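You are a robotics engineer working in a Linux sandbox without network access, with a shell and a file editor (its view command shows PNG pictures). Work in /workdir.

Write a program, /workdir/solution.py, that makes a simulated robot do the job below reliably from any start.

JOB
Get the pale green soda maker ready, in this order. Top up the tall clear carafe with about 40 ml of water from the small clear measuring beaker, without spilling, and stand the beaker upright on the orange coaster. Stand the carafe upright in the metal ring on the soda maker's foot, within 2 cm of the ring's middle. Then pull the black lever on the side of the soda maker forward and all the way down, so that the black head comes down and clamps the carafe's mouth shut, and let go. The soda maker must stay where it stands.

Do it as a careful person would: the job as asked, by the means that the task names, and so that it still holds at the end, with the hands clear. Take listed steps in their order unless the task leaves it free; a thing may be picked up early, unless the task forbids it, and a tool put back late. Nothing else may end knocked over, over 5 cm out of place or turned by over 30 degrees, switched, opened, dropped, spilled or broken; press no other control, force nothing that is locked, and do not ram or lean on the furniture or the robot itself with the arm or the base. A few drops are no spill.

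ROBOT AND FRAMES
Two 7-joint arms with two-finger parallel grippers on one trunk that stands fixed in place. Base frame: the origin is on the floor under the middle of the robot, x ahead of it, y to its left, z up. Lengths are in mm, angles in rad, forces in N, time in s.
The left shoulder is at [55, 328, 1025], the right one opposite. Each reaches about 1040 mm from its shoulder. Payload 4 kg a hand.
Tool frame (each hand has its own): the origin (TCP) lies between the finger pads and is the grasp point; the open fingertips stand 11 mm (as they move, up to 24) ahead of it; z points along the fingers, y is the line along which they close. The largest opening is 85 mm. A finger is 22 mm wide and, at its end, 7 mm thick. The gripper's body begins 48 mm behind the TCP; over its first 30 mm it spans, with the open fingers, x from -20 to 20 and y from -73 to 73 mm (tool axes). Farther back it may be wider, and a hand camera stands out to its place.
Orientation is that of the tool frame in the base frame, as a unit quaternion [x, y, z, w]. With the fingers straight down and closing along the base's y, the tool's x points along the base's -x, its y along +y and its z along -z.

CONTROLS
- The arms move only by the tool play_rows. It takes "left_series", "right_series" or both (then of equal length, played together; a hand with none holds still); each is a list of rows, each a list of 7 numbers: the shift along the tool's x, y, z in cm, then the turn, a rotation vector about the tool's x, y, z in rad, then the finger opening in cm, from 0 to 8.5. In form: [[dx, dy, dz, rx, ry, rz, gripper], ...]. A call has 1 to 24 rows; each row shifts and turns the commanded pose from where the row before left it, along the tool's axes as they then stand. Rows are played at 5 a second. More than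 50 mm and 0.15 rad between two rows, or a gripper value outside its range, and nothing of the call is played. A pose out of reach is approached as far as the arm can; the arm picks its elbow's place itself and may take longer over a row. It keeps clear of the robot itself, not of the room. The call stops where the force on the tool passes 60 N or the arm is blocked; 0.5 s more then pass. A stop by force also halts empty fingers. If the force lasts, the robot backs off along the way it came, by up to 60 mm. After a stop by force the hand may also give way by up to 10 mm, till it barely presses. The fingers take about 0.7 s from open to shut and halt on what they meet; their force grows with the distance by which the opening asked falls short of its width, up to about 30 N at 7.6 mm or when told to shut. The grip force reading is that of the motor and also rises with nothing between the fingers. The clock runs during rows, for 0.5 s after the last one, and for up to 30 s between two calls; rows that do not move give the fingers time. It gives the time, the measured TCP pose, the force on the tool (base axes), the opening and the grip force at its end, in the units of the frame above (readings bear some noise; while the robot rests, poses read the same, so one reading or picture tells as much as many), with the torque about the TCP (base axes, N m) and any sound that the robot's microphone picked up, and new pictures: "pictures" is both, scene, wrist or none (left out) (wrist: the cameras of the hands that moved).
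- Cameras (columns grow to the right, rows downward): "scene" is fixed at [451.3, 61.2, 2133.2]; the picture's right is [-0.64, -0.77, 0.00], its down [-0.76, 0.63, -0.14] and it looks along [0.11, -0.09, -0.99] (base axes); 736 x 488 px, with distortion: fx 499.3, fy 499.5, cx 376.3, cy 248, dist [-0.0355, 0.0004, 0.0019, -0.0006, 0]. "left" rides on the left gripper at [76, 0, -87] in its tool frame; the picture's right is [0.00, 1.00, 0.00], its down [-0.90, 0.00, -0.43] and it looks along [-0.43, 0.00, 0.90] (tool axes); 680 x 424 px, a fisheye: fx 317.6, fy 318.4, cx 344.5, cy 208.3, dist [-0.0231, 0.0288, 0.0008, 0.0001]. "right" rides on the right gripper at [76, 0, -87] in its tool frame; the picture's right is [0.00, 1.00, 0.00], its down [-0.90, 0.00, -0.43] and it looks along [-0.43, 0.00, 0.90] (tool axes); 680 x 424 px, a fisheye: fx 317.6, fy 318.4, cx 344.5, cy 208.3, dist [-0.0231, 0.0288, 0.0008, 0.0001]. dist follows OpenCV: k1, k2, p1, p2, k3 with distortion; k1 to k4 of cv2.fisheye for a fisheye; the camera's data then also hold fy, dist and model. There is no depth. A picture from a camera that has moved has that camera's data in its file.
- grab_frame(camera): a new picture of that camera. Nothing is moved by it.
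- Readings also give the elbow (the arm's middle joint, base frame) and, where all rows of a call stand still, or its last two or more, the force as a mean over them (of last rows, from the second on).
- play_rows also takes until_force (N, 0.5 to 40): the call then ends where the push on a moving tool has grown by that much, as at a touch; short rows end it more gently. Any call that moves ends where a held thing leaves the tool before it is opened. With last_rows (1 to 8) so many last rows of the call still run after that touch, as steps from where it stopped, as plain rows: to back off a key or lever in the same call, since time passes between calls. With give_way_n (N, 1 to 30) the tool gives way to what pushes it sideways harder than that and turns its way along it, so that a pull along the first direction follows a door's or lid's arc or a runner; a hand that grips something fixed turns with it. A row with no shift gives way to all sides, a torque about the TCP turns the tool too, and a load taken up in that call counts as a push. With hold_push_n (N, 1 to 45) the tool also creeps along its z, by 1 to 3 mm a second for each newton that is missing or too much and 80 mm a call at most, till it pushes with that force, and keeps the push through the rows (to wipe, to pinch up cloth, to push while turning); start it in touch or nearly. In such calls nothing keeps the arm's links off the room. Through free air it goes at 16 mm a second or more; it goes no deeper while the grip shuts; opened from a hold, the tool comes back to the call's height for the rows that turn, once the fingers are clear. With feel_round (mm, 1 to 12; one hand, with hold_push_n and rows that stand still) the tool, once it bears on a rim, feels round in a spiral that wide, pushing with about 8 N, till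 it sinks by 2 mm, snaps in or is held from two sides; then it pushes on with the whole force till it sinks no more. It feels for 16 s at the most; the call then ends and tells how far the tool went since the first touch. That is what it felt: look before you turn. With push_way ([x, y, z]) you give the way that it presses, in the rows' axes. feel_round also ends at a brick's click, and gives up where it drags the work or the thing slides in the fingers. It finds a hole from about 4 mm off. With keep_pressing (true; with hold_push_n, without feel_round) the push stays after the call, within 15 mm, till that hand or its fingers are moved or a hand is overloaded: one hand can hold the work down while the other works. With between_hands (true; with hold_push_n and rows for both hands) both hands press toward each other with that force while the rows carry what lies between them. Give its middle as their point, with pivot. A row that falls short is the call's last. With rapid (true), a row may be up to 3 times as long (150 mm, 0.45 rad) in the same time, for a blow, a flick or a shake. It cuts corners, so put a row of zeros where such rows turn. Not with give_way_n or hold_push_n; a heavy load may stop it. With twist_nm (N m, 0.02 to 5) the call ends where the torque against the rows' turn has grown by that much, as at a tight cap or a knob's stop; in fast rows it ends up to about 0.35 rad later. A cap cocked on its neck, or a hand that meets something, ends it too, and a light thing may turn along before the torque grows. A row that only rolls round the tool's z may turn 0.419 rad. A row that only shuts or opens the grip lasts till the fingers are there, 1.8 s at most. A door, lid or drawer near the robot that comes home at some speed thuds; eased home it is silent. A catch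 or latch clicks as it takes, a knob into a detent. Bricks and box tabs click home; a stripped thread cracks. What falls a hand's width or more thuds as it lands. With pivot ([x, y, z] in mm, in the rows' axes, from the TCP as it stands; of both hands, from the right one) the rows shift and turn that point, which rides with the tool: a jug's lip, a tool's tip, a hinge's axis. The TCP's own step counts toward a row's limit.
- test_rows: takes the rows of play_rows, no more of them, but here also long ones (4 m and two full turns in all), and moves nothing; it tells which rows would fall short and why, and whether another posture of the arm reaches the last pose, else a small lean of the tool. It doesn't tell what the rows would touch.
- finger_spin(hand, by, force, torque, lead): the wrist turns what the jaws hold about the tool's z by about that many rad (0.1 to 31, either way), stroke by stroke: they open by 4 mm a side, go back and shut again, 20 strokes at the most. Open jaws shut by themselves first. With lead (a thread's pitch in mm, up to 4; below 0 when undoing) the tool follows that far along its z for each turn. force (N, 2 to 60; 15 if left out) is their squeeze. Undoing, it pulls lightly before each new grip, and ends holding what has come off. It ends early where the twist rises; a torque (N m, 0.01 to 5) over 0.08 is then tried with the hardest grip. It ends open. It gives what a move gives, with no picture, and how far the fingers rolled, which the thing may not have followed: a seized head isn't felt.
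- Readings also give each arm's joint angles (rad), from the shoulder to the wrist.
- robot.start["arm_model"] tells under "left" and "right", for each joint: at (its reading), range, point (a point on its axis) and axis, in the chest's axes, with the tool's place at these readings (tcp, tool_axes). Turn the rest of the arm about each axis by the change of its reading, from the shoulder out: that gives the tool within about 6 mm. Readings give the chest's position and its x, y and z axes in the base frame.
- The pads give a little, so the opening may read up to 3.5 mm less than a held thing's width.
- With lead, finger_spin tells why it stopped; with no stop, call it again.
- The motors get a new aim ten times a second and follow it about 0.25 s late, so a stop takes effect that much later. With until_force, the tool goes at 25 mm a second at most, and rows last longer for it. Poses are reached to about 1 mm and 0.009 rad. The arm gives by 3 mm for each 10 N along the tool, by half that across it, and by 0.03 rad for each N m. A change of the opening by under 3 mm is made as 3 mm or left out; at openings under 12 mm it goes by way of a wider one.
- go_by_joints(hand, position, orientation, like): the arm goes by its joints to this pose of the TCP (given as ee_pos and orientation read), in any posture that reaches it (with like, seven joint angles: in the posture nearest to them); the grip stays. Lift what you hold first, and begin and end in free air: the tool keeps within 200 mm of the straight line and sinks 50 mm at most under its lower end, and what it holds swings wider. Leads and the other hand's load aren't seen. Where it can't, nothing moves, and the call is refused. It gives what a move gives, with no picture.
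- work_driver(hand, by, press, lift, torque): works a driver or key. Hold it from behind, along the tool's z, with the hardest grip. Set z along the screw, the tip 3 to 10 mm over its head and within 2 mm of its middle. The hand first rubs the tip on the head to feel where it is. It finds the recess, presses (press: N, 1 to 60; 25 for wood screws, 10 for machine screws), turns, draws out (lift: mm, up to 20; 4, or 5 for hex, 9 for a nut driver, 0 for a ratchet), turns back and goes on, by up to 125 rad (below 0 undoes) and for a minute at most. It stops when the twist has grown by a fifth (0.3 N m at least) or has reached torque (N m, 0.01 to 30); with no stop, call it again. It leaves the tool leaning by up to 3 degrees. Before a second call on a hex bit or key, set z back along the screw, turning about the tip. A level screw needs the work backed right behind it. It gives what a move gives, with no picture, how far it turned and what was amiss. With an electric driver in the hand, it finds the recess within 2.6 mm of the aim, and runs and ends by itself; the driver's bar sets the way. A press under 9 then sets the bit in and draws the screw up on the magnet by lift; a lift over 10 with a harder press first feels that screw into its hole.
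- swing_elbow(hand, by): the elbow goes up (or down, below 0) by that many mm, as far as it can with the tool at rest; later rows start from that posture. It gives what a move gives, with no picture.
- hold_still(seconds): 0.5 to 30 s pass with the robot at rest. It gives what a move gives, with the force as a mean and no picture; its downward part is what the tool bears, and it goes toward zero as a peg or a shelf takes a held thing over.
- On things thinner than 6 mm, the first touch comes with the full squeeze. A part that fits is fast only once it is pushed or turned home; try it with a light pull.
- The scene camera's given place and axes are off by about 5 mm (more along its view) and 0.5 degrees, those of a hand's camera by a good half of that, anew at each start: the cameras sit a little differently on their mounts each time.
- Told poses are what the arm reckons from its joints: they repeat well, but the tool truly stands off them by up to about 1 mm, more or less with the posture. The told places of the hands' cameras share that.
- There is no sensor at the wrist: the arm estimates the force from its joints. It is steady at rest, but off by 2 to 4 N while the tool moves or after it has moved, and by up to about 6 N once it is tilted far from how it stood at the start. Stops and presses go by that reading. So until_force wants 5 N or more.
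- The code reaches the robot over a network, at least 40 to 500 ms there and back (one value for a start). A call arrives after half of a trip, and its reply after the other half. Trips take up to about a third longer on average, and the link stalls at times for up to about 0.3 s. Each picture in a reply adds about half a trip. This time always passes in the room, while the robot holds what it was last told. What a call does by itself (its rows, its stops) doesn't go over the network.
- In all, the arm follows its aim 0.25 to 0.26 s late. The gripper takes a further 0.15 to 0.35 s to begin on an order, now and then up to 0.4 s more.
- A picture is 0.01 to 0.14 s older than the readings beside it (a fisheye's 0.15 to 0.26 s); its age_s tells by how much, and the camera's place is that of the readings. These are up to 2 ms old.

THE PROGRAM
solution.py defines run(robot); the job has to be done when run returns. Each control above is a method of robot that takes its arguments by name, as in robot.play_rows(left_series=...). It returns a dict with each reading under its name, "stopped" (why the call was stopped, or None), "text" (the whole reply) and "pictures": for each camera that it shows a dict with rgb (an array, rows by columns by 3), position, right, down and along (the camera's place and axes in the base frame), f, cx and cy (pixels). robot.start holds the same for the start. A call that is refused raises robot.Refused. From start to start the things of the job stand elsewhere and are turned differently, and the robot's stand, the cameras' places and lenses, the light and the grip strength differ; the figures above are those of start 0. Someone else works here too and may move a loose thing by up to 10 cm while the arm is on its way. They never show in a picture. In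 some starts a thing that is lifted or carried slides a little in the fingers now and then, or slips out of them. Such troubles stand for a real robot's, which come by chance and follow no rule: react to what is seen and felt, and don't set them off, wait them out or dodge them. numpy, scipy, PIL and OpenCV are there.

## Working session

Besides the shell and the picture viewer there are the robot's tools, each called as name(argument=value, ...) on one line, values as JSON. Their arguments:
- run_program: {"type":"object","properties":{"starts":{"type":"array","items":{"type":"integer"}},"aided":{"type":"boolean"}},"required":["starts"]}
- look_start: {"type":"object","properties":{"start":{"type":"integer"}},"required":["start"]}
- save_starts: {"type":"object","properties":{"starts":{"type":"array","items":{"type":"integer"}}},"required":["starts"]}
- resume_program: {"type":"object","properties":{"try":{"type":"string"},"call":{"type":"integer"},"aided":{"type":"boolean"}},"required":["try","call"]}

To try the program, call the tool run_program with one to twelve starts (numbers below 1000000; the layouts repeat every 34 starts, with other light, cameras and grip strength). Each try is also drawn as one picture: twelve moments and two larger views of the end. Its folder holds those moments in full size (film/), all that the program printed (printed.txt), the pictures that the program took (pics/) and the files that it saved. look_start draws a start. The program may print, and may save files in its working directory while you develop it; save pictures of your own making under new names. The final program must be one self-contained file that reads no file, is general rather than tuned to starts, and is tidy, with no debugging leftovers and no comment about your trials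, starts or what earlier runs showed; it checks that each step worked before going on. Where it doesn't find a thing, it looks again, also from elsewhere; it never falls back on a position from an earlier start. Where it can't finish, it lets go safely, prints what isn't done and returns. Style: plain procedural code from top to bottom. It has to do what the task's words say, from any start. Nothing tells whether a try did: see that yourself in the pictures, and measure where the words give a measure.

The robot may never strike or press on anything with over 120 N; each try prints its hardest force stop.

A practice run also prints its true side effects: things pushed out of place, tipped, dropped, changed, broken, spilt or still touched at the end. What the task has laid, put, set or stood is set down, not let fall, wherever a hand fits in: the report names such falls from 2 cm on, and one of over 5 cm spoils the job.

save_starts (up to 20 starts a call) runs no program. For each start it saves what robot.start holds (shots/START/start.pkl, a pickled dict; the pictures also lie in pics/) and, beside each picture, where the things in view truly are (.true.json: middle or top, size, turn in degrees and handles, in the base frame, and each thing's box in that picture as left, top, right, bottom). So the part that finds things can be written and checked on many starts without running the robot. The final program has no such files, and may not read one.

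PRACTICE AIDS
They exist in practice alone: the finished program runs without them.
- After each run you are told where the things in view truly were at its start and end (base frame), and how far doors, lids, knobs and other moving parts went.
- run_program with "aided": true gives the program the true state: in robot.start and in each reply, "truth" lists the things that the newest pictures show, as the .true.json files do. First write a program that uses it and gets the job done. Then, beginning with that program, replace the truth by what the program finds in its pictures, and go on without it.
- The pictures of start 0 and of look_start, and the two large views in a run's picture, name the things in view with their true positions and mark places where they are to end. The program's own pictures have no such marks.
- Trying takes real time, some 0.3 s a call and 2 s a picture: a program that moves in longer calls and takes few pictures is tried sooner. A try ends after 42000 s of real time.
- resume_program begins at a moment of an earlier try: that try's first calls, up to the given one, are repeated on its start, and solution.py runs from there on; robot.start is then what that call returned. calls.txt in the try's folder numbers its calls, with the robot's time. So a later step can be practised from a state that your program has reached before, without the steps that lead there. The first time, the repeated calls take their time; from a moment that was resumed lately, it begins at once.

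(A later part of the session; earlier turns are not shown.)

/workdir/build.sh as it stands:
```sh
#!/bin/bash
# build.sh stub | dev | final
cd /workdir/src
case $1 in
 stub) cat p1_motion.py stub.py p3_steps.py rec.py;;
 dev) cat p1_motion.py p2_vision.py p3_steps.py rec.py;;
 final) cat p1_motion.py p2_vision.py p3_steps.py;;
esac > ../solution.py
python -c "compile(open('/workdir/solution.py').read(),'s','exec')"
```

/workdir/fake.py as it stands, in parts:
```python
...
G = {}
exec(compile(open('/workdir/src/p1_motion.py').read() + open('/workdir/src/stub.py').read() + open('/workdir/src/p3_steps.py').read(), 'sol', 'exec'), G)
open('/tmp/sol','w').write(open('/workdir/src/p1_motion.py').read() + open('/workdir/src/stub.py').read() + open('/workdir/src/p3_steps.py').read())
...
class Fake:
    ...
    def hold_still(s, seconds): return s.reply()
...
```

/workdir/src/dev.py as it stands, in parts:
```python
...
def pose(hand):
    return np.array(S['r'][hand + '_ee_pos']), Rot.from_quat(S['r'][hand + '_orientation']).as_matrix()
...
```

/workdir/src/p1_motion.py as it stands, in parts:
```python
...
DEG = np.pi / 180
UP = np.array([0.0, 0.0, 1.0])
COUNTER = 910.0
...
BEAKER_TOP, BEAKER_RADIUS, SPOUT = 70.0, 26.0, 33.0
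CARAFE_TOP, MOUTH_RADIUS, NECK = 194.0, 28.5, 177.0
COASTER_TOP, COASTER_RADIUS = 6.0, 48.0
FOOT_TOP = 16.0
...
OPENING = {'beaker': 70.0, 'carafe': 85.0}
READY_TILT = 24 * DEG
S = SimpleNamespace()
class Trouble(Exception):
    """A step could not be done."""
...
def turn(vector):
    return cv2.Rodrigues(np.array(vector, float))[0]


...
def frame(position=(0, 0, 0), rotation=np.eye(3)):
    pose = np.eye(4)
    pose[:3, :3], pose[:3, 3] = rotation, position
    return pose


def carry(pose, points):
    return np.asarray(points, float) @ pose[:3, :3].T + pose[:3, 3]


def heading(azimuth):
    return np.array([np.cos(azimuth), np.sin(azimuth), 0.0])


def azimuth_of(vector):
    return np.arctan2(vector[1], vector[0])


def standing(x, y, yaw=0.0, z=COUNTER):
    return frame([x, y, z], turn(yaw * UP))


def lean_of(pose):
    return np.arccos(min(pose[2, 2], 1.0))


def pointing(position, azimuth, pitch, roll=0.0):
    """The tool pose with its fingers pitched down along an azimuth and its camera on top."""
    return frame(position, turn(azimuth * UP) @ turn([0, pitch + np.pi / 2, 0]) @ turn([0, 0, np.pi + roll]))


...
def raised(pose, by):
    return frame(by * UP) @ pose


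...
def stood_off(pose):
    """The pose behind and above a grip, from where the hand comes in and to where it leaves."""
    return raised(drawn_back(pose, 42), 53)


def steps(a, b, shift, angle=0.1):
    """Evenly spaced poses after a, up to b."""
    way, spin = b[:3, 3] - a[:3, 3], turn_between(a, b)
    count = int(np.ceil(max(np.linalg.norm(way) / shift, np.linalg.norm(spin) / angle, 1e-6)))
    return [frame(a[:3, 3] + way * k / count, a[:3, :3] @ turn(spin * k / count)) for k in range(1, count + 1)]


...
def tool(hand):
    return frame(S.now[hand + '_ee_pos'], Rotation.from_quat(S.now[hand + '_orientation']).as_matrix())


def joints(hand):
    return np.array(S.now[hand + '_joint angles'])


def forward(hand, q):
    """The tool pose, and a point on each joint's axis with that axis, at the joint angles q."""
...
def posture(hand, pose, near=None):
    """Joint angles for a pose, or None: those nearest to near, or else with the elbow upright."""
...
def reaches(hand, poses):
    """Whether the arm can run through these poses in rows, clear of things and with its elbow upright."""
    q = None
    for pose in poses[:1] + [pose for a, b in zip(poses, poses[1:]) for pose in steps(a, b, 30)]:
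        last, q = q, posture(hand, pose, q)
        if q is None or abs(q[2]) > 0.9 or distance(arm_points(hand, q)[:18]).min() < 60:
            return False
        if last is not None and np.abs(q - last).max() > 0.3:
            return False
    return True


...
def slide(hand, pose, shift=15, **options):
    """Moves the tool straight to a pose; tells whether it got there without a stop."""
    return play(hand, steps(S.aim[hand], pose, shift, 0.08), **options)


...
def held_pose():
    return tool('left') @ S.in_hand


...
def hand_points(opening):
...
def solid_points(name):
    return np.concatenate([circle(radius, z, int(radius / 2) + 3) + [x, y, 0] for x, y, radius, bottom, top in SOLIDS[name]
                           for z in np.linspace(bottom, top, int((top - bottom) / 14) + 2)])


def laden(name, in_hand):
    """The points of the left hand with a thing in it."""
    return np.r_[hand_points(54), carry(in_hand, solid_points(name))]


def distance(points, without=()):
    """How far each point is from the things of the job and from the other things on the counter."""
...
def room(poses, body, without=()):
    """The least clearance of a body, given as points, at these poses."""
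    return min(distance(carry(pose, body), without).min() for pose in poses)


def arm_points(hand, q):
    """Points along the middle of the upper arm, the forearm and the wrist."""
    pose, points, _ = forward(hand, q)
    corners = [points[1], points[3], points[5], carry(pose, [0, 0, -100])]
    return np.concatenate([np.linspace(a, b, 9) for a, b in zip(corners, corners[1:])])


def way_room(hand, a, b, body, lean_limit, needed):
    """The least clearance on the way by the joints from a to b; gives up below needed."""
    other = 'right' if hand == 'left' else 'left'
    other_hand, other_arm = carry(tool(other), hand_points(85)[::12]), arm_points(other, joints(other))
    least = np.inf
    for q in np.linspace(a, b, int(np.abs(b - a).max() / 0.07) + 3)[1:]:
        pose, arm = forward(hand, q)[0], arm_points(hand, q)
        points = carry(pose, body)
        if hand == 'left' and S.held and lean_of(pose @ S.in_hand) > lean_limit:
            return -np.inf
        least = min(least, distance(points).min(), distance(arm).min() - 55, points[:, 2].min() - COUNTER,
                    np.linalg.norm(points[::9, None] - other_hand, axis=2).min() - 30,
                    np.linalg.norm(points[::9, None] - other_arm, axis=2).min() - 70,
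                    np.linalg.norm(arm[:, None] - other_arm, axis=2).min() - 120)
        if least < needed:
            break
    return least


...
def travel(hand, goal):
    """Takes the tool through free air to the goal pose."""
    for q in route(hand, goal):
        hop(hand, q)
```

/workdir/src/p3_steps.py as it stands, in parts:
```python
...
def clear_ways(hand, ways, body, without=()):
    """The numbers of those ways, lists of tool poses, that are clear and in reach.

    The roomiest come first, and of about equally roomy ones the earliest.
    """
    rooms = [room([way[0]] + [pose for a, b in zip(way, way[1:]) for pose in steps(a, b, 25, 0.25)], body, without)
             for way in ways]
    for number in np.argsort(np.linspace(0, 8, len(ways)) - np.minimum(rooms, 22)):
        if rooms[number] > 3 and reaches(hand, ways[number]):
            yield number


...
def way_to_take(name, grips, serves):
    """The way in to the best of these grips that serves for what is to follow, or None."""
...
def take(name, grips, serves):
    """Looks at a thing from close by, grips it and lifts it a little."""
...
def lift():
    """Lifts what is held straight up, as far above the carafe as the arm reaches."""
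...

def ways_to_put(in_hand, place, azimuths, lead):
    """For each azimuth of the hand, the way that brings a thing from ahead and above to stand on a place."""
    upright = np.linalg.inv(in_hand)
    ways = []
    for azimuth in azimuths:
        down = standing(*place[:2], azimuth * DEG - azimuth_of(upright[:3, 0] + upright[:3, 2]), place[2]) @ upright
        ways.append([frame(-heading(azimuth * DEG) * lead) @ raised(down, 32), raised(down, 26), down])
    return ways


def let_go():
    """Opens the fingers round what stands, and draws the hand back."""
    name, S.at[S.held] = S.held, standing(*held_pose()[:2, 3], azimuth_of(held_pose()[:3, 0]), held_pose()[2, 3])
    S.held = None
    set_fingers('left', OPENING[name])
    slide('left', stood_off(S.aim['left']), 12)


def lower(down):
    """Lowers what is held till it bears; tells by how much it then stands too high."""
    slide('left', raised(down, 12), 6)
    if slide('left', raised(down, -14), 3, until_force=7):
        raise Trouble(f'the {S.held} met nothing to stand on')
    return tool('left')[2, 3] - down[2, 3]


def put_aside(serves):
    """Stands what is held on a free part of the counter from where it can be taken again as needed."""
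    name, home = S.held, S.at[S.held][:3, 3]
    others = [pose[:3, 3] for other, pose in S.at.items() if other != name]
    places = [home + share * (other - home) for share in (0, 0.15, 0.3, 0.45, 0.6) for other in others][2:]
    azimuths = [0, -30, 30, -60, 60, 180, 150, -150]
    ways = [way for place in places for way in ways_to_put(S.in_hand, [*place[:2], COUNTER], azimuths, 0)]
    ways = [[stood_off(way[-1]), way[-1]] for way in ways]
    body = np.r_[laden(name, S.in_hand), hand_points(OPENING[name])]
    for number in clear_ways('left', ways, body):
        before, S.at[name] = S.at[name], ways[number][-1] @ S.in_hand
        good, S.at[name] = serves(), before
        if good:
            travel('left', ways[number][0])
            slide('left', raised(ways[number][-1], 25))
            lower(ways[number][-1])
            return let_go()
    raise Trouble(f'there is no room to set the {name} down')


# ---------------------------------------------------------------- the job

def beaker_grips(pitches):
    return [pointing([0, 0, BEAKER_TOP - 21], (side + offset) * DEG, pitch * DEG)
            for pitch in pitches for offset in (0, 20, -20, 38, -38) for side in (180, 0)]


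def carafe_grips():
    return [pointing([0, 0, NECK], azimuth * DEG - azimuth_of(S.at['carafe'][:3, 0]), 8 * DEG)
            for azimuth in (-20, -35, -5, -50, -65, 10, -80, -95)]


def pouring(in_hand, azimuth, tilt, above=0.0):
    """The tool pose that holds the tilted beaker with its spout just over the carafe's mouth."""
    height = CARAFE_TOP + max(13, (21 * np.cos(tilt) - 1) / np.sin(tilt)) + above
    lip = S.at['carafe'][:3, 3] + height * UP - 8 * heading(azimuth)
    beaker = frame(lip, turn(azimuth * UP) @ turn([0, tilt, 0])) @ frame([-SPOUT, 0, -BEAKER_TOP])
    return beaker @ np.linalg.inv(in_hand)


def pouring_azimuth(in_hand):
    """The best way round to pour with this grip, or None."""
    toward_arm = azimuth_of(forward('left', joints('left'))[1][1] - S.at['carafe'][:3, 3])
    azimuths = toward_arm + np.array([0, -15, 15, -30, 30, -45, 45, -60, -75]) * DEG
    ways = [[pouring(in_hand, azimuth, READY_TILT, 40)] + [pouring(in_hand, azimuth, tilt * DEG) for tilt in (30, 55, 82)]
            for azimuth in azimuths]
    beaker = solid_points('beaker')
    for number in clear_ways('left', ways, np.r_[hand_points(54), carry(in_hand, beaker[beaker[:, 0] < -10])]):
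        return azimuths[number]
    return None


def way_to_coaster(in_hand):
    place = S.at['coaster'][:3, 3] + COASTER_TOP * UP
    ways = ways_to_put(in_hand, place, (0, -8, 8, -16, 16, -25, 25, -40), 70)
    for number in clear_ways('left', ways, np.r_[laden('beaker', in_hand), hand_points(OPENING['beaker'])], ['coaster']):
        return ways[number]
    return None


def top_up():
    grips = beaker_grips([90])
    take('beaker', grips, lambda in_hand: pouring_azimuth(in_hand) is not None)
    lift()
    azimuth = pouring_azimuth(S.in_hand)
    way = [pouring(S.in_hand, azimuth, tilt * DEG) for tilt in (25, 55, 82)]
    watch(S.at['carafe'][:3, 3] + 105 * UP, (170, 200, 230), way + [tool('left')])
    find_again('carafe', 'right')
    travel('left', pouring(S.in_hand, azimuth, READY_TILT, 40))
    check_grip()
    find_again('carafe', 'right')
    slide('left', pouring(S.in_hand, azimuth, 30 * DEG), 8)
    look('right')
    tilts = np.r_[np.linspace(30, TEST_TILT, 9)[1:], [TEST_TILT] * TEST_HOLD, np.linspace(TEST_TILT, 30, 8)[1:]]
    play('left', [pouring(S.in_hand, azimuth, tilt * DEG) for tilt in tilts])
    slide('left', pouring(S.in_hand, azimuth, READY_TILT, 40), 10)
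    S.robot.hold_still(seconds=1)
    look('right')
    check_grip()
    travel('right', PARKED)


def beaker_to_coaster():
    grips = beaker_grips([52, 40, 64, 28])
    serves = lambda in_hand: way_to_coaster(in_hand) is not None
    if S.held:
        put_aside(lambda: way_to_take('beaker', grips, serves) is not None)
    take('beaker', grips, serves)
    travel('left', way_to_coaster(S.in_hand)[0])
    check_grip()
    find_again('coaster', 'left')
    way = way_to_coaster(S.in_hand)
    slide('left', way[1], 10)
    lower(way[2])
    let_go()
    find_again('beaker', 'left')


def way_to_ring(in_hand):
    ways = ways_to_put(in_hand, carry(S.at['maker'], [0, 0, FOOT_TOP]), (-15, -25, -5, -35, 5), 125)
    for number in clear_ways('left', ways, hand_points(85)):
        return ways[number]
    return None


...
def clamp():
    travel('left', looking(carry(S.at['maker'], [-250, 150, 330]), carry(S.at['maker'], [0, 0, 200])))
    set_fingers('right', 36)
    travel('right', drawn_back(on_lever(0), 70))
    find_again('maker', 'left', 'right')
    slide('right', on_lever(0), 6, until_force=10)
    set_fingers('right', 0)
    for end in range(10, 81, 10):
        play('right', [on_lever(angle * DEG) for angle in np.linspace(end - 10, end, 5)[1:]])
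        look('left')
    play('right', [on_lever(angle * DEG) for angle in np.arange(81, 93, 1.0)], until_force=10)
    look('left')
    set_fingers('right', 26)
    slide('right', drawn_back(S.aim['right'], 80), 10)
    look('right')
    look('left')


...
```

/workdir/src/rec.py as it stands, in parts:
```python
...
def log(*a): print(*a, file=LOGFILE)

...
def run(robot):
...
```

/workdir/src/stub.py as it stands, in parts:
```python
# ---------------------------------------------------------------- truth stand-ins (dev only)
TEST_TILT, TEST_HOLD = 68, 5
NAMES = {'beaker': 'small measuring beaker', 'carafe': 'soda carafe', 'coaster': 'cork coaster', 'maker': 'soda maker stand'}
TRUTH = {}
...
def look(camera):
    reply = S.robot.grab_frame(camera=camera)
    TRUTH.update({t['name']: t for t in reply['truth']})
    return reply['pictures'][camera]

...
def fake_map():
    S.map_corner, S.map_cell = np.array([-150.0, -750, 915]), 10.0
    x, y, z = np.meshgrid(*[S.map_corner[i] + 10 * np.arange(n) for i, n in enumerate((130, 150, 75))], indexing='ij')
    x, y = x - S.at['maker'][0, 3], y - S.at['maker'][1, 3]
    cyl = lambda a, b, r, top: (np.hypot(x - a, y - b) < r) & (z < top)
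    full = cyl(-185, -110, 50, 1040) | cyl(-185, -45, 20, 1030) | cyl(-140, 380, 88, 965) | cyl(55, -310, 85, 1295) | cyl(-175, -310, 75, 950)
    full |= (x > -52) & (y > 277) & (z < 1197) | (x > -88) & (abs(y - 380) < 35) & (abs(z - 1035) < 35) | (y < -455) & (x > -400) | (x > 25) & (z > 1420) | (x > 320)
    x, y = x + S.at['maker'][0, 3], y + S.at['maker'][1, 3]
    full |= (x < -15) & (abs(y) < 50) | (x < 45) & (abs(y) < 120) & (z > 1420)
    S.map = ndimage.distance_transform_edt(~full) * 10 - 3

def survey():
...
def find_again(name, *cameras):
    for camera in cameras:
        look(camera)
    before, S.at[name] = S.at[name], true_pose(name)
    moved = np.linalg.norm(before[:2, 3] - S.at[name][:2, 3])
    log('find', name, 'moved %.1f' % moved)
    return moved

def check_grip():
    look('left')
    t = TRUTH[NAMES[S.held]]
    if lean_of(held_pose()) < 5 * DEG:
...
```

```bash
cd /workdir && python - <<'E'
s=open('src/p3_steps.py').read()
s=s.replace("for offset in (0, 20, -20, 38, -38) for side in (180, 0)]","for offset in (0, 20, -20, 38, -38, 52, -52) for side in (180, 0)]")
s=s.replace("carry(in_hand, beaker[beaker[:, 0] < -10])]):","carry(in_hand, beaker[beaker[:, 0] < -10])], ['beaker']):")
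s=s.replace("hand_points(OPENING['beaker'])], ['coaster']):","hand_points(OPENING['beaker'])], ['coaster', 'beaker']):")
s=s.replace("for number in clear_ways('left', ways, hand_points(85)):","for number in clear_ways('left', ways, hand_points(85), ['carafe']):")
s=s.replace("np.arange(81, 93, 1.0)], until_force=10)","np.arange(81, 105, 1.0)], until_force=13)")
s=s.replace("carry(S.at['maker'], [-250, 150, 330]), carry(S.at['maker'], [0, 0, 200])))","carry(S.at['maker'], [-190, 130, 380]), carry(S.at['maker'], [0, 0, 220])))")
s=s.replace('''    S.robot.hold_still(seconds=1)
    look('right')
''','''    look('right')
    S.robot.hold_still(seconds=5)
    look('right')
''')
s=s.replace('''            slide('left', raised(ways[number][-1], 25))
''','''            slide('left', raised(ways[number][-1], 25))
            check_grip()
''')
s=s.replace('''    name, S.at[S.held] = S.held, standing(*held_pose()[:2, 3], azimuth_of(held_pose()[:3, 0]), held_pose()[2, 3])
    S.held = None''','''    name, pose, S.held = S.held, held_pose(), None
    S.at[name] = standing(*pose[:2, 3], azimuth_of(pose[:3, 0]), ground)''').replace("def let_go():","def let_go(ground):")
s=s.replace("return let_go()","return let_go(COUNTER)").replace('''    let_go()
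    find_again('beaker\'''','''    let_go(COUNTER + COASTER_TOP)
    find_again('beaker\'''').replace('''    let_go()
    find_again('carafe\'''','''    let_go(COUNTER + FOOT_TOP)
    find_again('carafe\'''')
s=s.replace("    tilts = np.r_[np.linspace(30, TEST","    TEST_TILT, TEST_HOLD = test_pour()\n    tilts = np.r_[np.linspace(30, TEST")
open('src/p3_steps.py','w').write(s)
s=open('src/stub.py').read()
s=s.replace("TEST_TILT, TEST_HOLD = 68, 5\n","""def test_pour():
    k = int(abs(S.robot.start['pictures']['scene']['position'][0]) * 10)
    out = 62 + 3 * (k % 4), 5
    log('POUR', *out)
    return out
""")
open('src/stub.py','w').write(s)
s=open('src/p1_motion.py').read()
s=s.replace("if q is None or abs(q[2]) > 0.9 or distance(arm_points(hand, q)[:18]).min() < 60:\n            return False\n        if last","if q is None or abs(q[2]) > 0.9 or not 0.3 < q[3] < 2.42 or distance(arm_points(hand, q)[:18]).min() < 60:\n            return False\n        if last")
open('src/p1_motion.py','w').write(s)
E
(python fake.py $(seq 0 16) > /tmp/f1 2>&1 &  python fake.py $(seq 17 33) > /tmp/f2 2>&1; wait); cat /tmp/f1 /tmp/f2 | cut -c1-200 | grep -E '!!!|SHORT|Error|az-?(52|128)'
```

```text
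6 5s 40 b az-160 p90 | b az128 p52 | c az-5 p8
7 9s 42 b az38 p90 | b az-128 p64 | c az-5 p8
12 11s 21 b az142 p90 | b az-142 p52 | !!! Not done: there is no clear way for the hand @run>beaker_to_coaster>travel>route
14 14s 27 b az-160 p90 | b az52 p52 | !!! Not done: there is no clear way for the hand @run>beaker_to_coaster>travel>route
16 0s 12 !!! Not done: there is no room to take the beaker @run>top_up>take
17 7s 43 b az-160 p90 | b az128 p52 | c az-50 p8
18 5s 42 b az-142 p90 | b az128 p64 | c az-65 p8
22 7s 49 b az-160 p90 | b az52 p52 | c az-50 p8
24 0s 12 !!! Not done: there is no room to take the beaker @run>top_up>take
29 11s 41 b az-180 p90 | b az-52 p64 | c az-20 p8 | jump 0.53 run | jump 0.31 run
31 8s 39 b az-180 p90 | b az52 p52 | c az-5 p8
33 7s 43 b az-142 p90 | b az128 p52 | c az-20 p8 | jump 0.53 run | jump 0.31 run
```

```bash
cd /workdir && cat > t1.py <<'E'
from fake import *
np.set_printoptions(precision=0,suppress=True,linewidth=200)
import builtins; pr=builtins.print
for n in map(int,sys.argv[1:]):
    TRUTH.clear(); r=Fake(n); S.robot, S.now, S.held, S.at = r, dict(r.start), None, {}
    S.aim = {hand: tool(hand) for hand in ('left', 'right')}; S.opening = {'left': 85.0, 'right': 85.0}
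    survey()
    for g in beaker_grips([90]):
        p=S.at['beaker']@g; way=[stood_off(p),p]
        ih=np.linalg.inv(g)
        pr(n,round(azimuth_of(g[:3,0])/DEG), [round(room([q],hand_points(70),['beaker'])) for q in [way[0]]+steps(way[0],p,32)], reaches('left',way), pouring_azimuth(ih))
E
python t1.py 16 24
```

```text
16 180 [-6, -8, -17, -19] True 2.7172448317474984
16 0 [-6, -8, -17, -19] True 1.9318466683500501
16 -160 [-6, -8, -17, -18] True 2.7172448317474984
16 20 [-6, -8, -17, -18] True 2.7172448317474984
16 160 [-8, -9, -18, -20] True 2.7172448317474984
16 -20 [-8, -9, -18, -20] False 2.7172448317474984
16 -142 [8, 1, 1, 1] True 2.7172448317474984
16 38 [8, 1, 1, -4] True 2.7172448317474984
16 142 [6, -2, -2, -2] True 2.7172448317474984
16 -38 [6, -2, -2, -2] True 2.7172448317474984
16 -128 [22, 11, 7, 0] True None
16 52 [22, 11, 7, -5] True None
16 128 [19, 14, 9, -5] True None
16 -52 [19, 13, 9, 2] True None
24 180 [-5, -8, -14, -15] False 2.561467094296377
24 0 [-5, -8, -14, -15] True 2.037868318698078
24 -160 [-4, -7, -12, -14] True 2.561467094296377
24 20 [-4, -7, -12, -14] True 2.561467094296377
24 160 [9, 3, 3, 3] True 2.561467094296377
24 -20 [9, 3, 3, 0] True 2.561467094296377
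24 -142 [-4, -8, -13, -15] True 2.561467094296377
24 38 [-4, -8, -13, -15] True 2.561467094296377
24 142 [28, 13, 9, 3] True 2.561467094296377
24 -38 [28, 10, 6, -5] True 2.561467094296377
24 -128 [6, -2, -2, -2] True None
24 52 [6, -2, -2, -2] True None
24 128 [35, 8, 5, -2] True None
24 -52 [34, 2, -11, -8] True None
```

```bash
cd /workdir && python - <<'E'
s=open('src/p3_steps.py').read()
a=s.index('def put_aside(serves):'); b=s.index('# ---------------------------------------------------------------- the job')
s=s[:a]+'''def put_aside(yaws, helps):
    """Stands what is held on a roomy part of the counter, where it helps with what is to follow."""
    name, before = S.held, S.at[S.held]
    places = S.counter_places
    merit = np.minimum(distance(places + 30 * UP), 105) - 0.15 * np.linalg.norm(places - before[:3, 3], axis=1)
    stands = [standing(*place[:2], yaw) for place in places[np.argsort(-merit)[:40]] for yaw in yaws]
    ways = [[stood_off(down), down] for down in stands @ np.linalg.inv(S.in_hand)]
    for number in clear_ways('left', ways, np.r_[laden(name, S.in_hand), hand_points(OPENING[name])]):
        S.held, S.at[name] = None, stands[number]
        good = helps()
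        S.held, S.at[name] = name, before
        if good:
            travel('left', ways[number][0])
            slide('left', raised(ways[number][1], 25))
            check_grip()
            lower(stands[number] @ np.linalg.inv(S.in_hand))
            return let_go(COUNTER)
    raise Trouble(f'there is no room to set the {name} down')


'''+s[b:]
s=s.replace('''    grips = beaker_grips([90])
    take('beaker', grips, lambda in_hand: pouring_azimuth(in_hand) is not None)
''','''    grips = beaker_grips([90, 78, 102])
    serves = lambda in_hand: pouring_azimuth(in_hand) is not None
    if way_to_take('beaker', grips, serves) is None:
        take('carafe', carafe_grips(), lambda in_hand: True)
        put_aside(azimuth_of(held_pose()[:3, 0]) + np.array([0, 0.4, -0.4]), lambda: way_to_take('beaker', grips, serves) is not None)
    take('beaker', grips, serves)
''')
s=s.replace('''        put_aside(lambda: way_to_take('beaker', grips, serves) is not None)
    take('beaker', grips, serves)
''','''        put_aside(np.array([180, 0, 155, -25]) * DEG, lambda: way_to_take('beaker', grips[:2], serves) is not None)
    take('beaker', grips, serves)
''')
s=s.replace("if rooms[number] > 3 and","if rooms[number] > 5 and")
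open('src/p3_steps.py','w').write(s)
s=open('src/stub.py').read()
s=s.replace("    S.map = ndimage","""    S.counter_places = np.array([[a, b, COUNTER] for a in np.arange(S.at['maker'][0, 3] - 225, 760, 20) for b in range(-150, 300, 20)])
    S.map = ndimage""")
open('src/stub.py','w').write(s)
E
(python fake.py $(seq 0 16) > /tmp/f1 2>&1 &  python fake.py $(seq 17 33) > /tmp/f2 2>&1; wait); cat /tmp/f1 /tmp/f2 | cut -c1-200 | sed 's/| jump[^|]*//g'
```

```text
0 6s 43 b az160 p90 | b az160 p52 | c az-5 p8
1 10s 41 b az-160 p90 | b az180 p52 | c az-20 p8
2 11s 38 b az160 p90 | b az180 p52 | c az-20 p8
3 11s 39 b az180 p90 | b az180 p52 | c az-20 p8 
4 9s 40 b az-160 p90 | b az142 p52 | c az-20 p8 
5 6s 39 b az0 p90 | b az160 p52 | c az-5 p8
6 5s 35 b az-160 p90 | b az160 p52 | c az-5 p8
7 7s 38 b az-160 p90 | b az-160 p52 | c az-5 p8
8 8s 39 b az180 p90 | b az180 p52 | c az-20 p8 
9 7s 37 b az180 p90 | b az180 p52 | c az-20 p8
10 7s 38 b az160 p90 | b az160 p52 | c az-5 p8
11 14s 38 b az20 p78 | b az-20 p52 | c az-5 p8
12 71s 13 c az-5 p8 | !!! Not done: there is no room to set the carafe down @run>top_up>put_aside
13 12s 39 b az160 p90 | b az160 p52 | c az-5 p8
14 20s 24 b az-160 p90 | b az20 p52 | !!! Not done: there is no clear way for the hand @run>beaker_to_coaster>travel>route
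15 6s 38 b az-180 p90 | b az180 p52 | c az-20 p8
16 18s 43 c az-20 p8 | b az-160 p90 | b az-52 p52 
17 7s 39 b az-160 p90 | b az142 p52 | c az-50 p8
18 11s 40 b az20 p78 | b az-20 p52 | c az-65 p8
19 9s 36 b az-160 p90 | b az180 p52 | c az-20 p8 
20 6s 36 b az180 p90 | b az180 p52 | c az-20 p8 
21 7s 42 b az180 p90 | b az180 p52 | c az-20 p8 
22 6s 42 b az-160 p90 | b az160 p52 | c az-50 p8
23 8s 39 b az-160 p90 | b az-160 p52 | c az-35 p8 
24 6s 36 b az-20 p78 | b az0 p52 | c az-20 p8
25 6s 40 b az0 p90 | b az180 p52 | c az-5 p8
26 6s 37 b az-180 p90 | b az180 p52 | c az-20 p8
27 8s 40 b az180 p90 | b az160 p52 | c az-20 p8
28 8s 40 b az-180 p90 | b az142 p52 | c az-20 p8 
29 17s 38 b az-180 p90 | b az180 p52 | c az-20 p8 
30 7s 41 b az-180 p90 | b az180 p52 | c az-20 p8
31 9s 37 b az-180 p90 | b az180 p52 | c az-5 p8
32 9s 41 b az180 p90 | b az180 p52 | c az-20 p8
33 12s 48 c az-20 p8 | b az-160 p90 | b az180 p52 
```

```bash
cd /workdir && cat > t1.py <<'E'
from fake import *
np.set_printoptions(precision=0,suppress=True,linewidth=200)
import builtins; pr=builtins.print
for n in map(int,sys.argv[1:]):
    TRUTH.clear(); r=Fake(n); S.robot, S.now, S.held, S.at = r, dict(r.start), None, {}
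    S.aim = {hand: tool(hand) for hand in ('left', 'right')}; S.opening = {'left': 85.0, 'right': 85.0}
    survey()
    for g in beaker_grips([90,78,102]):
        p=S.at['beaker']@g; way=[stood_off(p),p]
        ih=np.linalg.inv(g); rs=[round(room([q],hand_points(70),['beaker'])) for q in [way[0]]+steps(way[0],p,32)]
        if min(rs)>-3: pr(n,round(azimuth_of(g[:3,0])/DEG),round(g[0,2],1), rs, reaches('left',way), pouring_azimuth(ih))
E
python t1.py 12 33; cat > t2.py <<'E'
from fake import *
import builtins; pr=builtins.print
np.set_printoptions(precision=2,suppress=True,linewidth=200)
old=G['route']
def route2(hand,goal):
    try: return old(hand,goal)
    except Trouble:
        a,b=joints(hand),posture(hand,goal)
        pr(hand,a,b,tool(hand)[:3,3],goal[:3,3],{k:v[:2,3] for k,v in S.at.items()})
        raise
G['route']=route2
for n in map(int,sys.argv[1:]):
    TRUTH.clear(); r=Fake(n); run(r); pr(n,r.notes[-1])
E
python t2.py 14
```

```text
12 180 -0.0 [11, 7, 5, 3] True 2.6592119967765853
12 0 0.0 [11, 7, 5, 3] True 2.1356132211782866
12 -160 -0.0 [12, 8, 4, 4] True 2.6592119967765853
12 20 0.0 [12, 8, 4, 4] True 2.6592119967765853
12 160 -0.0 [11, 8, 5, 4] True 2.6592119967765853
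12 -20 0.0 [11, 8, 5, 4] False 2.6592119967765853
12 -142 -0.0 [15, 12, 8, 8] True None
12 38 0.0 [15, 12, 8, 8] True None
12 142 -0.0 [22, 20, 13, 12] True None
12 -38 0.0 [22, 17, 12, 6] True None
12 -128 -0.0 [27, 21, 20, 19] True None
12 52 0.0 [27, 21, 20, 19] True None
12 128 -0.0 [27, 26, 20, 20] True None
12 -180 -0.2 [12, 8, 5, 4] True 2.1356132211782866
12 0 0.2 [12, 7, 4, 4] False 2.1356132211782866
12 -160 -0.2 [11, 7, 4, 4] True 2.1356132211782866
12 20 0.2 [11, 8, 3, 4] False 2.1356132211782866
12 160 -0.2 [12, 7, 6, 5] True 3.182810772374884
12 -20 0.2 [12, 7, 4, 3] False 2.1356132211782866
12 -142 -0.2 [12, 8, 4, 3] True None
12 38 0.2 [21, 12, 12, 9] False None
12 142 -0.2 [27, 20, 18, 12] True None
12 -38 0.2 [15, 12, 7, 4] False None
12 -128 -0.1 [22, 12, 8, 7] True None
12 52 0.1 [18, 14, 11, 9] True None
12 128 -0.1 [25, 15, 13, 10] True None
12 -52 0.1 [27, 15, 11, 8] False None
12 -180 0.2 [12, 7, 4, 4] False 2.6592119967765853
12 0 -0.2 [12, 8, 5, 4] True None
12 -160 0.2 [11, 8, 3, 4] False 2.1356132211782866
12 20 -0.2 [11, 7, 4, 4] True 2.1356132211782866
12 160 0.2 [12, 7, 4, 3] False 2.1356132211782866
12 -20 -0.2 [12, 7, 6, 5] False 2.1356132211782866
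12 -142 0.2 [21, 12, 12, 9] False None
12 38 -0.2 [12, 8, 4, 3] True None
12 142 0.2 [15, 12, 7, 4] False None
12 -128 0.1 [18, 14, 11, 9] True None
12 52 -0.1 [22, 12, 8, 7] True None
12 128 0.1 [27, 15, 11, 8] False None
33 -142 -0.0 [21, 15, 15, 15] True None
33 38 0.0 [21, 15, 15, 0] True None
33 142 -0.0 [10, 3, 2, 2] True None
33 -38 0.0 [10, 3, 2, 2] True None
33 -128 -0.0 [36, 20, 15, 9] True None
33 -52 0.0 [24, 18, 18, 17] True None
33 20 0.2 [15, 6, 4, 1] False None
33 -142 -0.2 [6, 3, 0, -2] True None
33 38 0.2 [31, 26, 23, 13] True None
33 142 -0.2 [22, 13, 10, 8] True None
33 -128 -0.1 [21, 9, 5, 0] True None
33 52 0.1 [42, 25, 12, 6] True None
33 128 -0.1 [33, 29, 26, 13] True None
33 -52 0.1 [9, 6, 3, 1] False None
33 -160 0.2 [7, 6, 4, 1] False None
33 -142 0.2 [15, 18, 19, 20] True None
33 38 -0.2 [6, 3, 0, -2] True None
33 -38 -0.2 [22, 13, 10, 8] True None
33 -128 0.1 [18, 27, 26, 24] True None
33 -52 -0.1 [33, 29, 26, 19] True None
left [ 0.62  0.25  0.07  2.03  0.92  0.63 -1.6 ] [ 0.45  0.44  0.08  1.68  0.31  0.39 -0.5 ] [529.39 209.97 983.94] [662.68 129.74 997.  ] {'beaker': array([529.75, 210.06]), 'carafe': array([543.,  78.]), 'coaster': array([732., 120.]), 'maker': array([755., -60.])}
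14 !!! Not done: there is no clear way for the hand @run>beaker_to_coaster>travel>route2>route
```

```bash
cd /workdir && cat > t2.py <<'E'
from fake import *
import builtins; pr=builtins.print
np.set_printoptions(precision=1,suppress=True,linewidth=200)
old=G['route']
def route2(hand,goal):
    try: return old(hand,goal)
    except Trouble:
        a,b=joints(hand),posture(hand,goal)
        pr(hand,a,b,tool(hand)[:3,3],goal[:3,3],{k:v[:2,3] for k,v in S.at.items()})
        body=hand_points(S.now[hand+'_finger_gap'])
        if S.held: body=laden(S.held,S.in_hand)
        other='right' if hand=='left' else 'left'
        for q in np.linspace(a,b,7):
            p=forward(hand,q)[0]; pts=carry(p,body); arm=arm_points(hand,q); oa=arm_points(other,joints(other)); oh=carry(tool(other),hand_points(85)[::12])
            pr(np.array([distance(pts).min(),distance(arm).min()-55,pts[:,2].min()-COUNTER,np.linalg.norm(pts[::9,None]-oh,axis=2).min()-30,np.linalg.norm(pts[::9,None]-oa,axis=2).min()-70,np.linalg.norm(arm[:,None]-oa,axis=2).min()-120,lean_of(p@S.in_hand)/DEG]),distance(arm).argmin())
        raise
G['route']=route2
for n in map(int,sys.argv[1:]):
    TRUTH.clear(); r=Fake(n); run(r); pr(n,r.notes[-1])
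E
python t2.py 14
```

```text
left [ 0.6  0.3  0.1  2.   0.9  0.6 -1.6] [ 0.4  0.4  0.1  1.7  0.3  0.4 -0.5] [529.4 210.  983.9] [662.7 129.7 997. ] {'beaker': array([529.7, 210.1]), 'carafe': array([543.,  78.]), 'coaster': array([732., 120.]), 'maker': array([755., -60.])}
[ 23.7  39.6  24.9 263.5 311.8 321.6   0.1] 26
[  6.2  21.4  20.1 265.7 314.1 323.    2.2] 26
[-10.    4.3  18.1 270.4 318.6 326.6   3.5] 26
[-23.1  -9.3  18.9 277.4 325.2 332.3   3.9] 26
[-17.6 -16.6  22.5 286.2 333.7 339.9   3.4] 26
[ -6.4 -15.8  28.9 296.7 343.8 349.4   2.1] 26
[  7.3 -11.2  38.  308.5 355.4 360.6   0. ] 24
14 !!! Not done: there is no clear way for the hand @run>beaker_to_coaster>travel>route2>route
```

```bash
cd /workdir && python - <<'E'
s=open('src/p1_motion.py').read()
s=s.replace("distance(points).min(), distance(arm).min() - 55,","distance(points).min(), distance(arm[:18]).min() - 55,")
open('src/p1_motion.py','w').write(s)
s=open('src/p3_steps.py').read()
s=s.replace('''def ways_to_put(in_hand, place, azimuths, lead):''','''def ways_to_put(in_hand, place, azimuths, lead, height):''')
s=s.replace("@ raised(down, 32), raised(down, 26), down])","@ raised(down, height), raised(down, 26), down])")
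s=s.replace("ways = ways_to_put(in_hand, place, (0, -8, 8, -16, 16, -25, 25, -40), 70)","ways = ways_to_put(in_hand, place, (0, -8, 8, -16, 16, -25, 25, -40), 55, 75)")
s=s.replace("(-15, -25, -5, -35, 5), 125)","(-15, -25, -5, -35, 5), 125, 32)")
a=s.index('def pouring(in_hand'); b=s.index('def way_to_coaster')
s=s[:a]+'''def pouring(in_hand, style, tilt, above=0.0):
    """The tool pose that holds the tilted beaker with its spout just over the carafe's mouth.

    The style is the azimuth of the stream and the least height of the spout over the mouth.
    """
    azimuth, least = style
    height = CARAFE_TOP + max(least, (21 * np.cos(tilt) - 1) / np.sin(tilt)) + above
    lip = S.at['carafe'][:3, 3] + height * UP - 8 * heading(azimuth)
    beaker = frame(lip, turn(azimuth * UP) @ turn([0, tilt, 0])) @ frame([-SPOUT, 0, -BEAKER_TOP])
    return beaker @ np.linalg.inv(in_hand)


def way_to_pour(in_hand, style):
    return [pouring(in_hand, style, READY_TILT, 40)] + [pouring(in_hand, style, tilt * DEG) for tilt in (30, 45, 60, 80)]


def pouring_style(in_hand):
    """The best style of pouring with this grip, or None."""
    toward_arm = azimuth_of(forward('left', joints('left'))[1][1] - S.at['carafe'][:3, 3])
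    beaker = solid_points('beaker')
    body = np.r_[hand_points(54), carry(in_hand, beaker[beaker[:, 0] < -10])]
    for least in (13, 22):
        styles = [(toward_arm + offset * DEG, least) for offset in (0, -15, 15, -30, 30, -45, 45, -60, -75)]
        for number in clear_ways('left', [way_to_pour(in_hand, style) for style in styles], body, ['beaker']):
            return styles[number]
    return None


def take_beaker(grips, serves):
    """Takes the beaker in a grip that serves, setting it or the carafe aside first where there is no such grip."""
    def possible():
        return way_to_take('beaker', grips, serves) is not None

    if not S.held and not possible():
        any_grip = beaker_grips([90, 70, 110, 50])
        if serves(np.linalg.inv(grips[0])) and way_to_take('beaker', any_grip, np.any) is not None:
            take('beaker', any_grip, np.any)
        else:
            take('carafe', carafe_grips(), np.any)
    if S.held == 'beaker':
        put_aside(np.array([180, 0, 155, -25]) * DEG, possible)
    if S.held == 'carafe':
        put_aside(azimuth_of(held_pose()[:3, 0]) + np.array([0, 0.4, -0.4]), possible)
    take('beaker', grips, serves)


'''+s[b:]
a=s.index("    grips = beaker_grips([90, 78, 102])"); b=s.index("    lift()\n")
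s=s[:a]+"    take_beaker(beaker_grips([90, 78, 102]), lambda in_hand: pouring_style(in_hand) is not None)\n"+s[b:]
s=s.replace("azimuth = pouring_azimuth(S.in_hand)","style = pouring_style(S.in_hand)").replace("pouring(S.in_hand, azimuth,","pouring(S.in_hand, style,")
a=s.index("    grips = beaker_grips([52, 40, 64, 28])"); b=s.index("    travel('left', way_to_coaster")
s=s[:a]+"    take_beaker(beaker_grips([52, 40, 64, 28]), lambda in_hand: way_to_coaster(in_hand) is not None)\n"+s[b:]
open('src/p3_steps.py','w').write(s)
E
(python fake.py $(seq 0 16) > /tmp/f1 2>&1 &  python fake.py $(seq 17 33) > /tmp/f2 2>&1; wait); cat /tmp/f1 /tmp/f2 | cut -c1-200 | sed 's/| jump[^|]*//g' | grep -E '!!!|SHORT|Error|az-?(52|128|38|142)|^[0-9]+ [0-9]+s [0-9]+ c|^[0-9]+ [2-9][0-9]s'
```

```text
0 6s 42 b az160 p90 | b az142 p52 | c az-5 p8
1 7s 41 b az-142 p90 | b az180 p52 | c az-20 p8
4 8s 43 b az-142 p90 | b az142 p52 | c az-20 p8 
6 5s 38 b az-160 p90 | b az128 p52 | c az-5 p8
7 7s 41 b az38 p90 | b az-52 p64 | c az-5 p8
10 7s 38 b az38 p90 | b az-20 p52 | c az-5 p8
11 8s 38 b az-142 p90 | b az142 p52 | c az-5 p8
12 7s 41 b az142 p90 | b az180 p52 | c az-5 p8
13 7s 39 b az160 p90 | b az142 p52 | c az-5 p8
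16 8s 45 b az-52 p70 | b az0 p78 | b az-180 p52 | c az-20 p8 
17 6s 45 b az-160 p90 | b az128 p52 | c az-50 p8
18 6s 44 b az-142 p90 | b az52 p64 | c az-65 p8
22 6s 44 b az-160 p90 | b az128 p52 | c az-50 p8
23 9s 41 b az-142 p90 | b az128 p52 | c az-35 p8 
28 8s 39 b az-180 p90 | b az142 p52 | c az-20 p8 
29 14s 43 b az-180 p90 | b az128 p64 | c az-20 p8 
30 7s 40 b az-142 p90 | b az180 p52 | c az-20 p8
33 11s 44 b az-142 p90 | b az38 p52 | c az-20 p8 
```

```bash
cd /workdir && python - <<'E'
s=open('src/p3_steps.py').read()
s=s.replace('''    return [pointing([0, 0, BEAKER_TOP - 21], (side + offset) * DEG, pitch * DEG)
            for pitch in pitches for offset in (0, 20, -20, 38, -38, 52, -52) for side in (180, 0)]''','''    """Grips across the beaker's top, the squarest first; only steep fingers fit in close to spout and handle."""
    return [pointing([0, 0, BEAKER_TOP - 21], (side + offset) * DEG, pitch * DEG)
            for offset in (0, 14, -14, 28, -28, 40, -40, 52, -52) for pitch in pitches for side in (180, 0)
            if abs(offset) < 30 or abs(pitch - 90) < 15]''')
s=s.replace("np.linspace(0, 8, len(ways)) - np.minimum(rooms, 22)","np.linspace(0, 100, len(ways)) ** 0.5 - np.minimum(rooms, 20)")
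s=s.replace("    def possible():\n        return way_to_take('beaker', grips, serves) is not None","    def possible(count=6):\n        return way_to_take('beaker', grips[:count], serves) is not None")
s=s.replace("if not S.held and not possible():","if not S.held and not possible(len(grips)):")
open('src/p3_steps.py','w').write(s)
E
(python fake.py $(seq 0 16) > /tmp/f1 2>&1 &  python fake.py $(seq 17 33) > /tmp/f2 2>&1; wait); cat /tmp/f1 /tmp/f2 | cut -c1-200 | sed 's/| jump[^|]*//g' | grep -E '!!!|SHORT|Error|az-?(52|128|40|140)|^[0-9]+ [0-9]+s [0-9]+ c|^[0-9]+ [2-9][0-9]s'; ./build.sh stub
```

```text
7 14s 38 b az40 p90 | b az0 p64 | c az-5 p8
10 7s 38 b az140 p90 | b az-166 p64 | c az-5 p8
11 6s 41 b az-140 p90 | b az180 p52 | c az-5 p8
12 7s 41 b az140 p90 | b az180 p52 | c az-5 p8
16 11s 47 c az-20 p8 | b az180 p90 | b az180 p52 
33 8s 43 b az-140 p90 | b az180 p52 | c az-20 p8 
```

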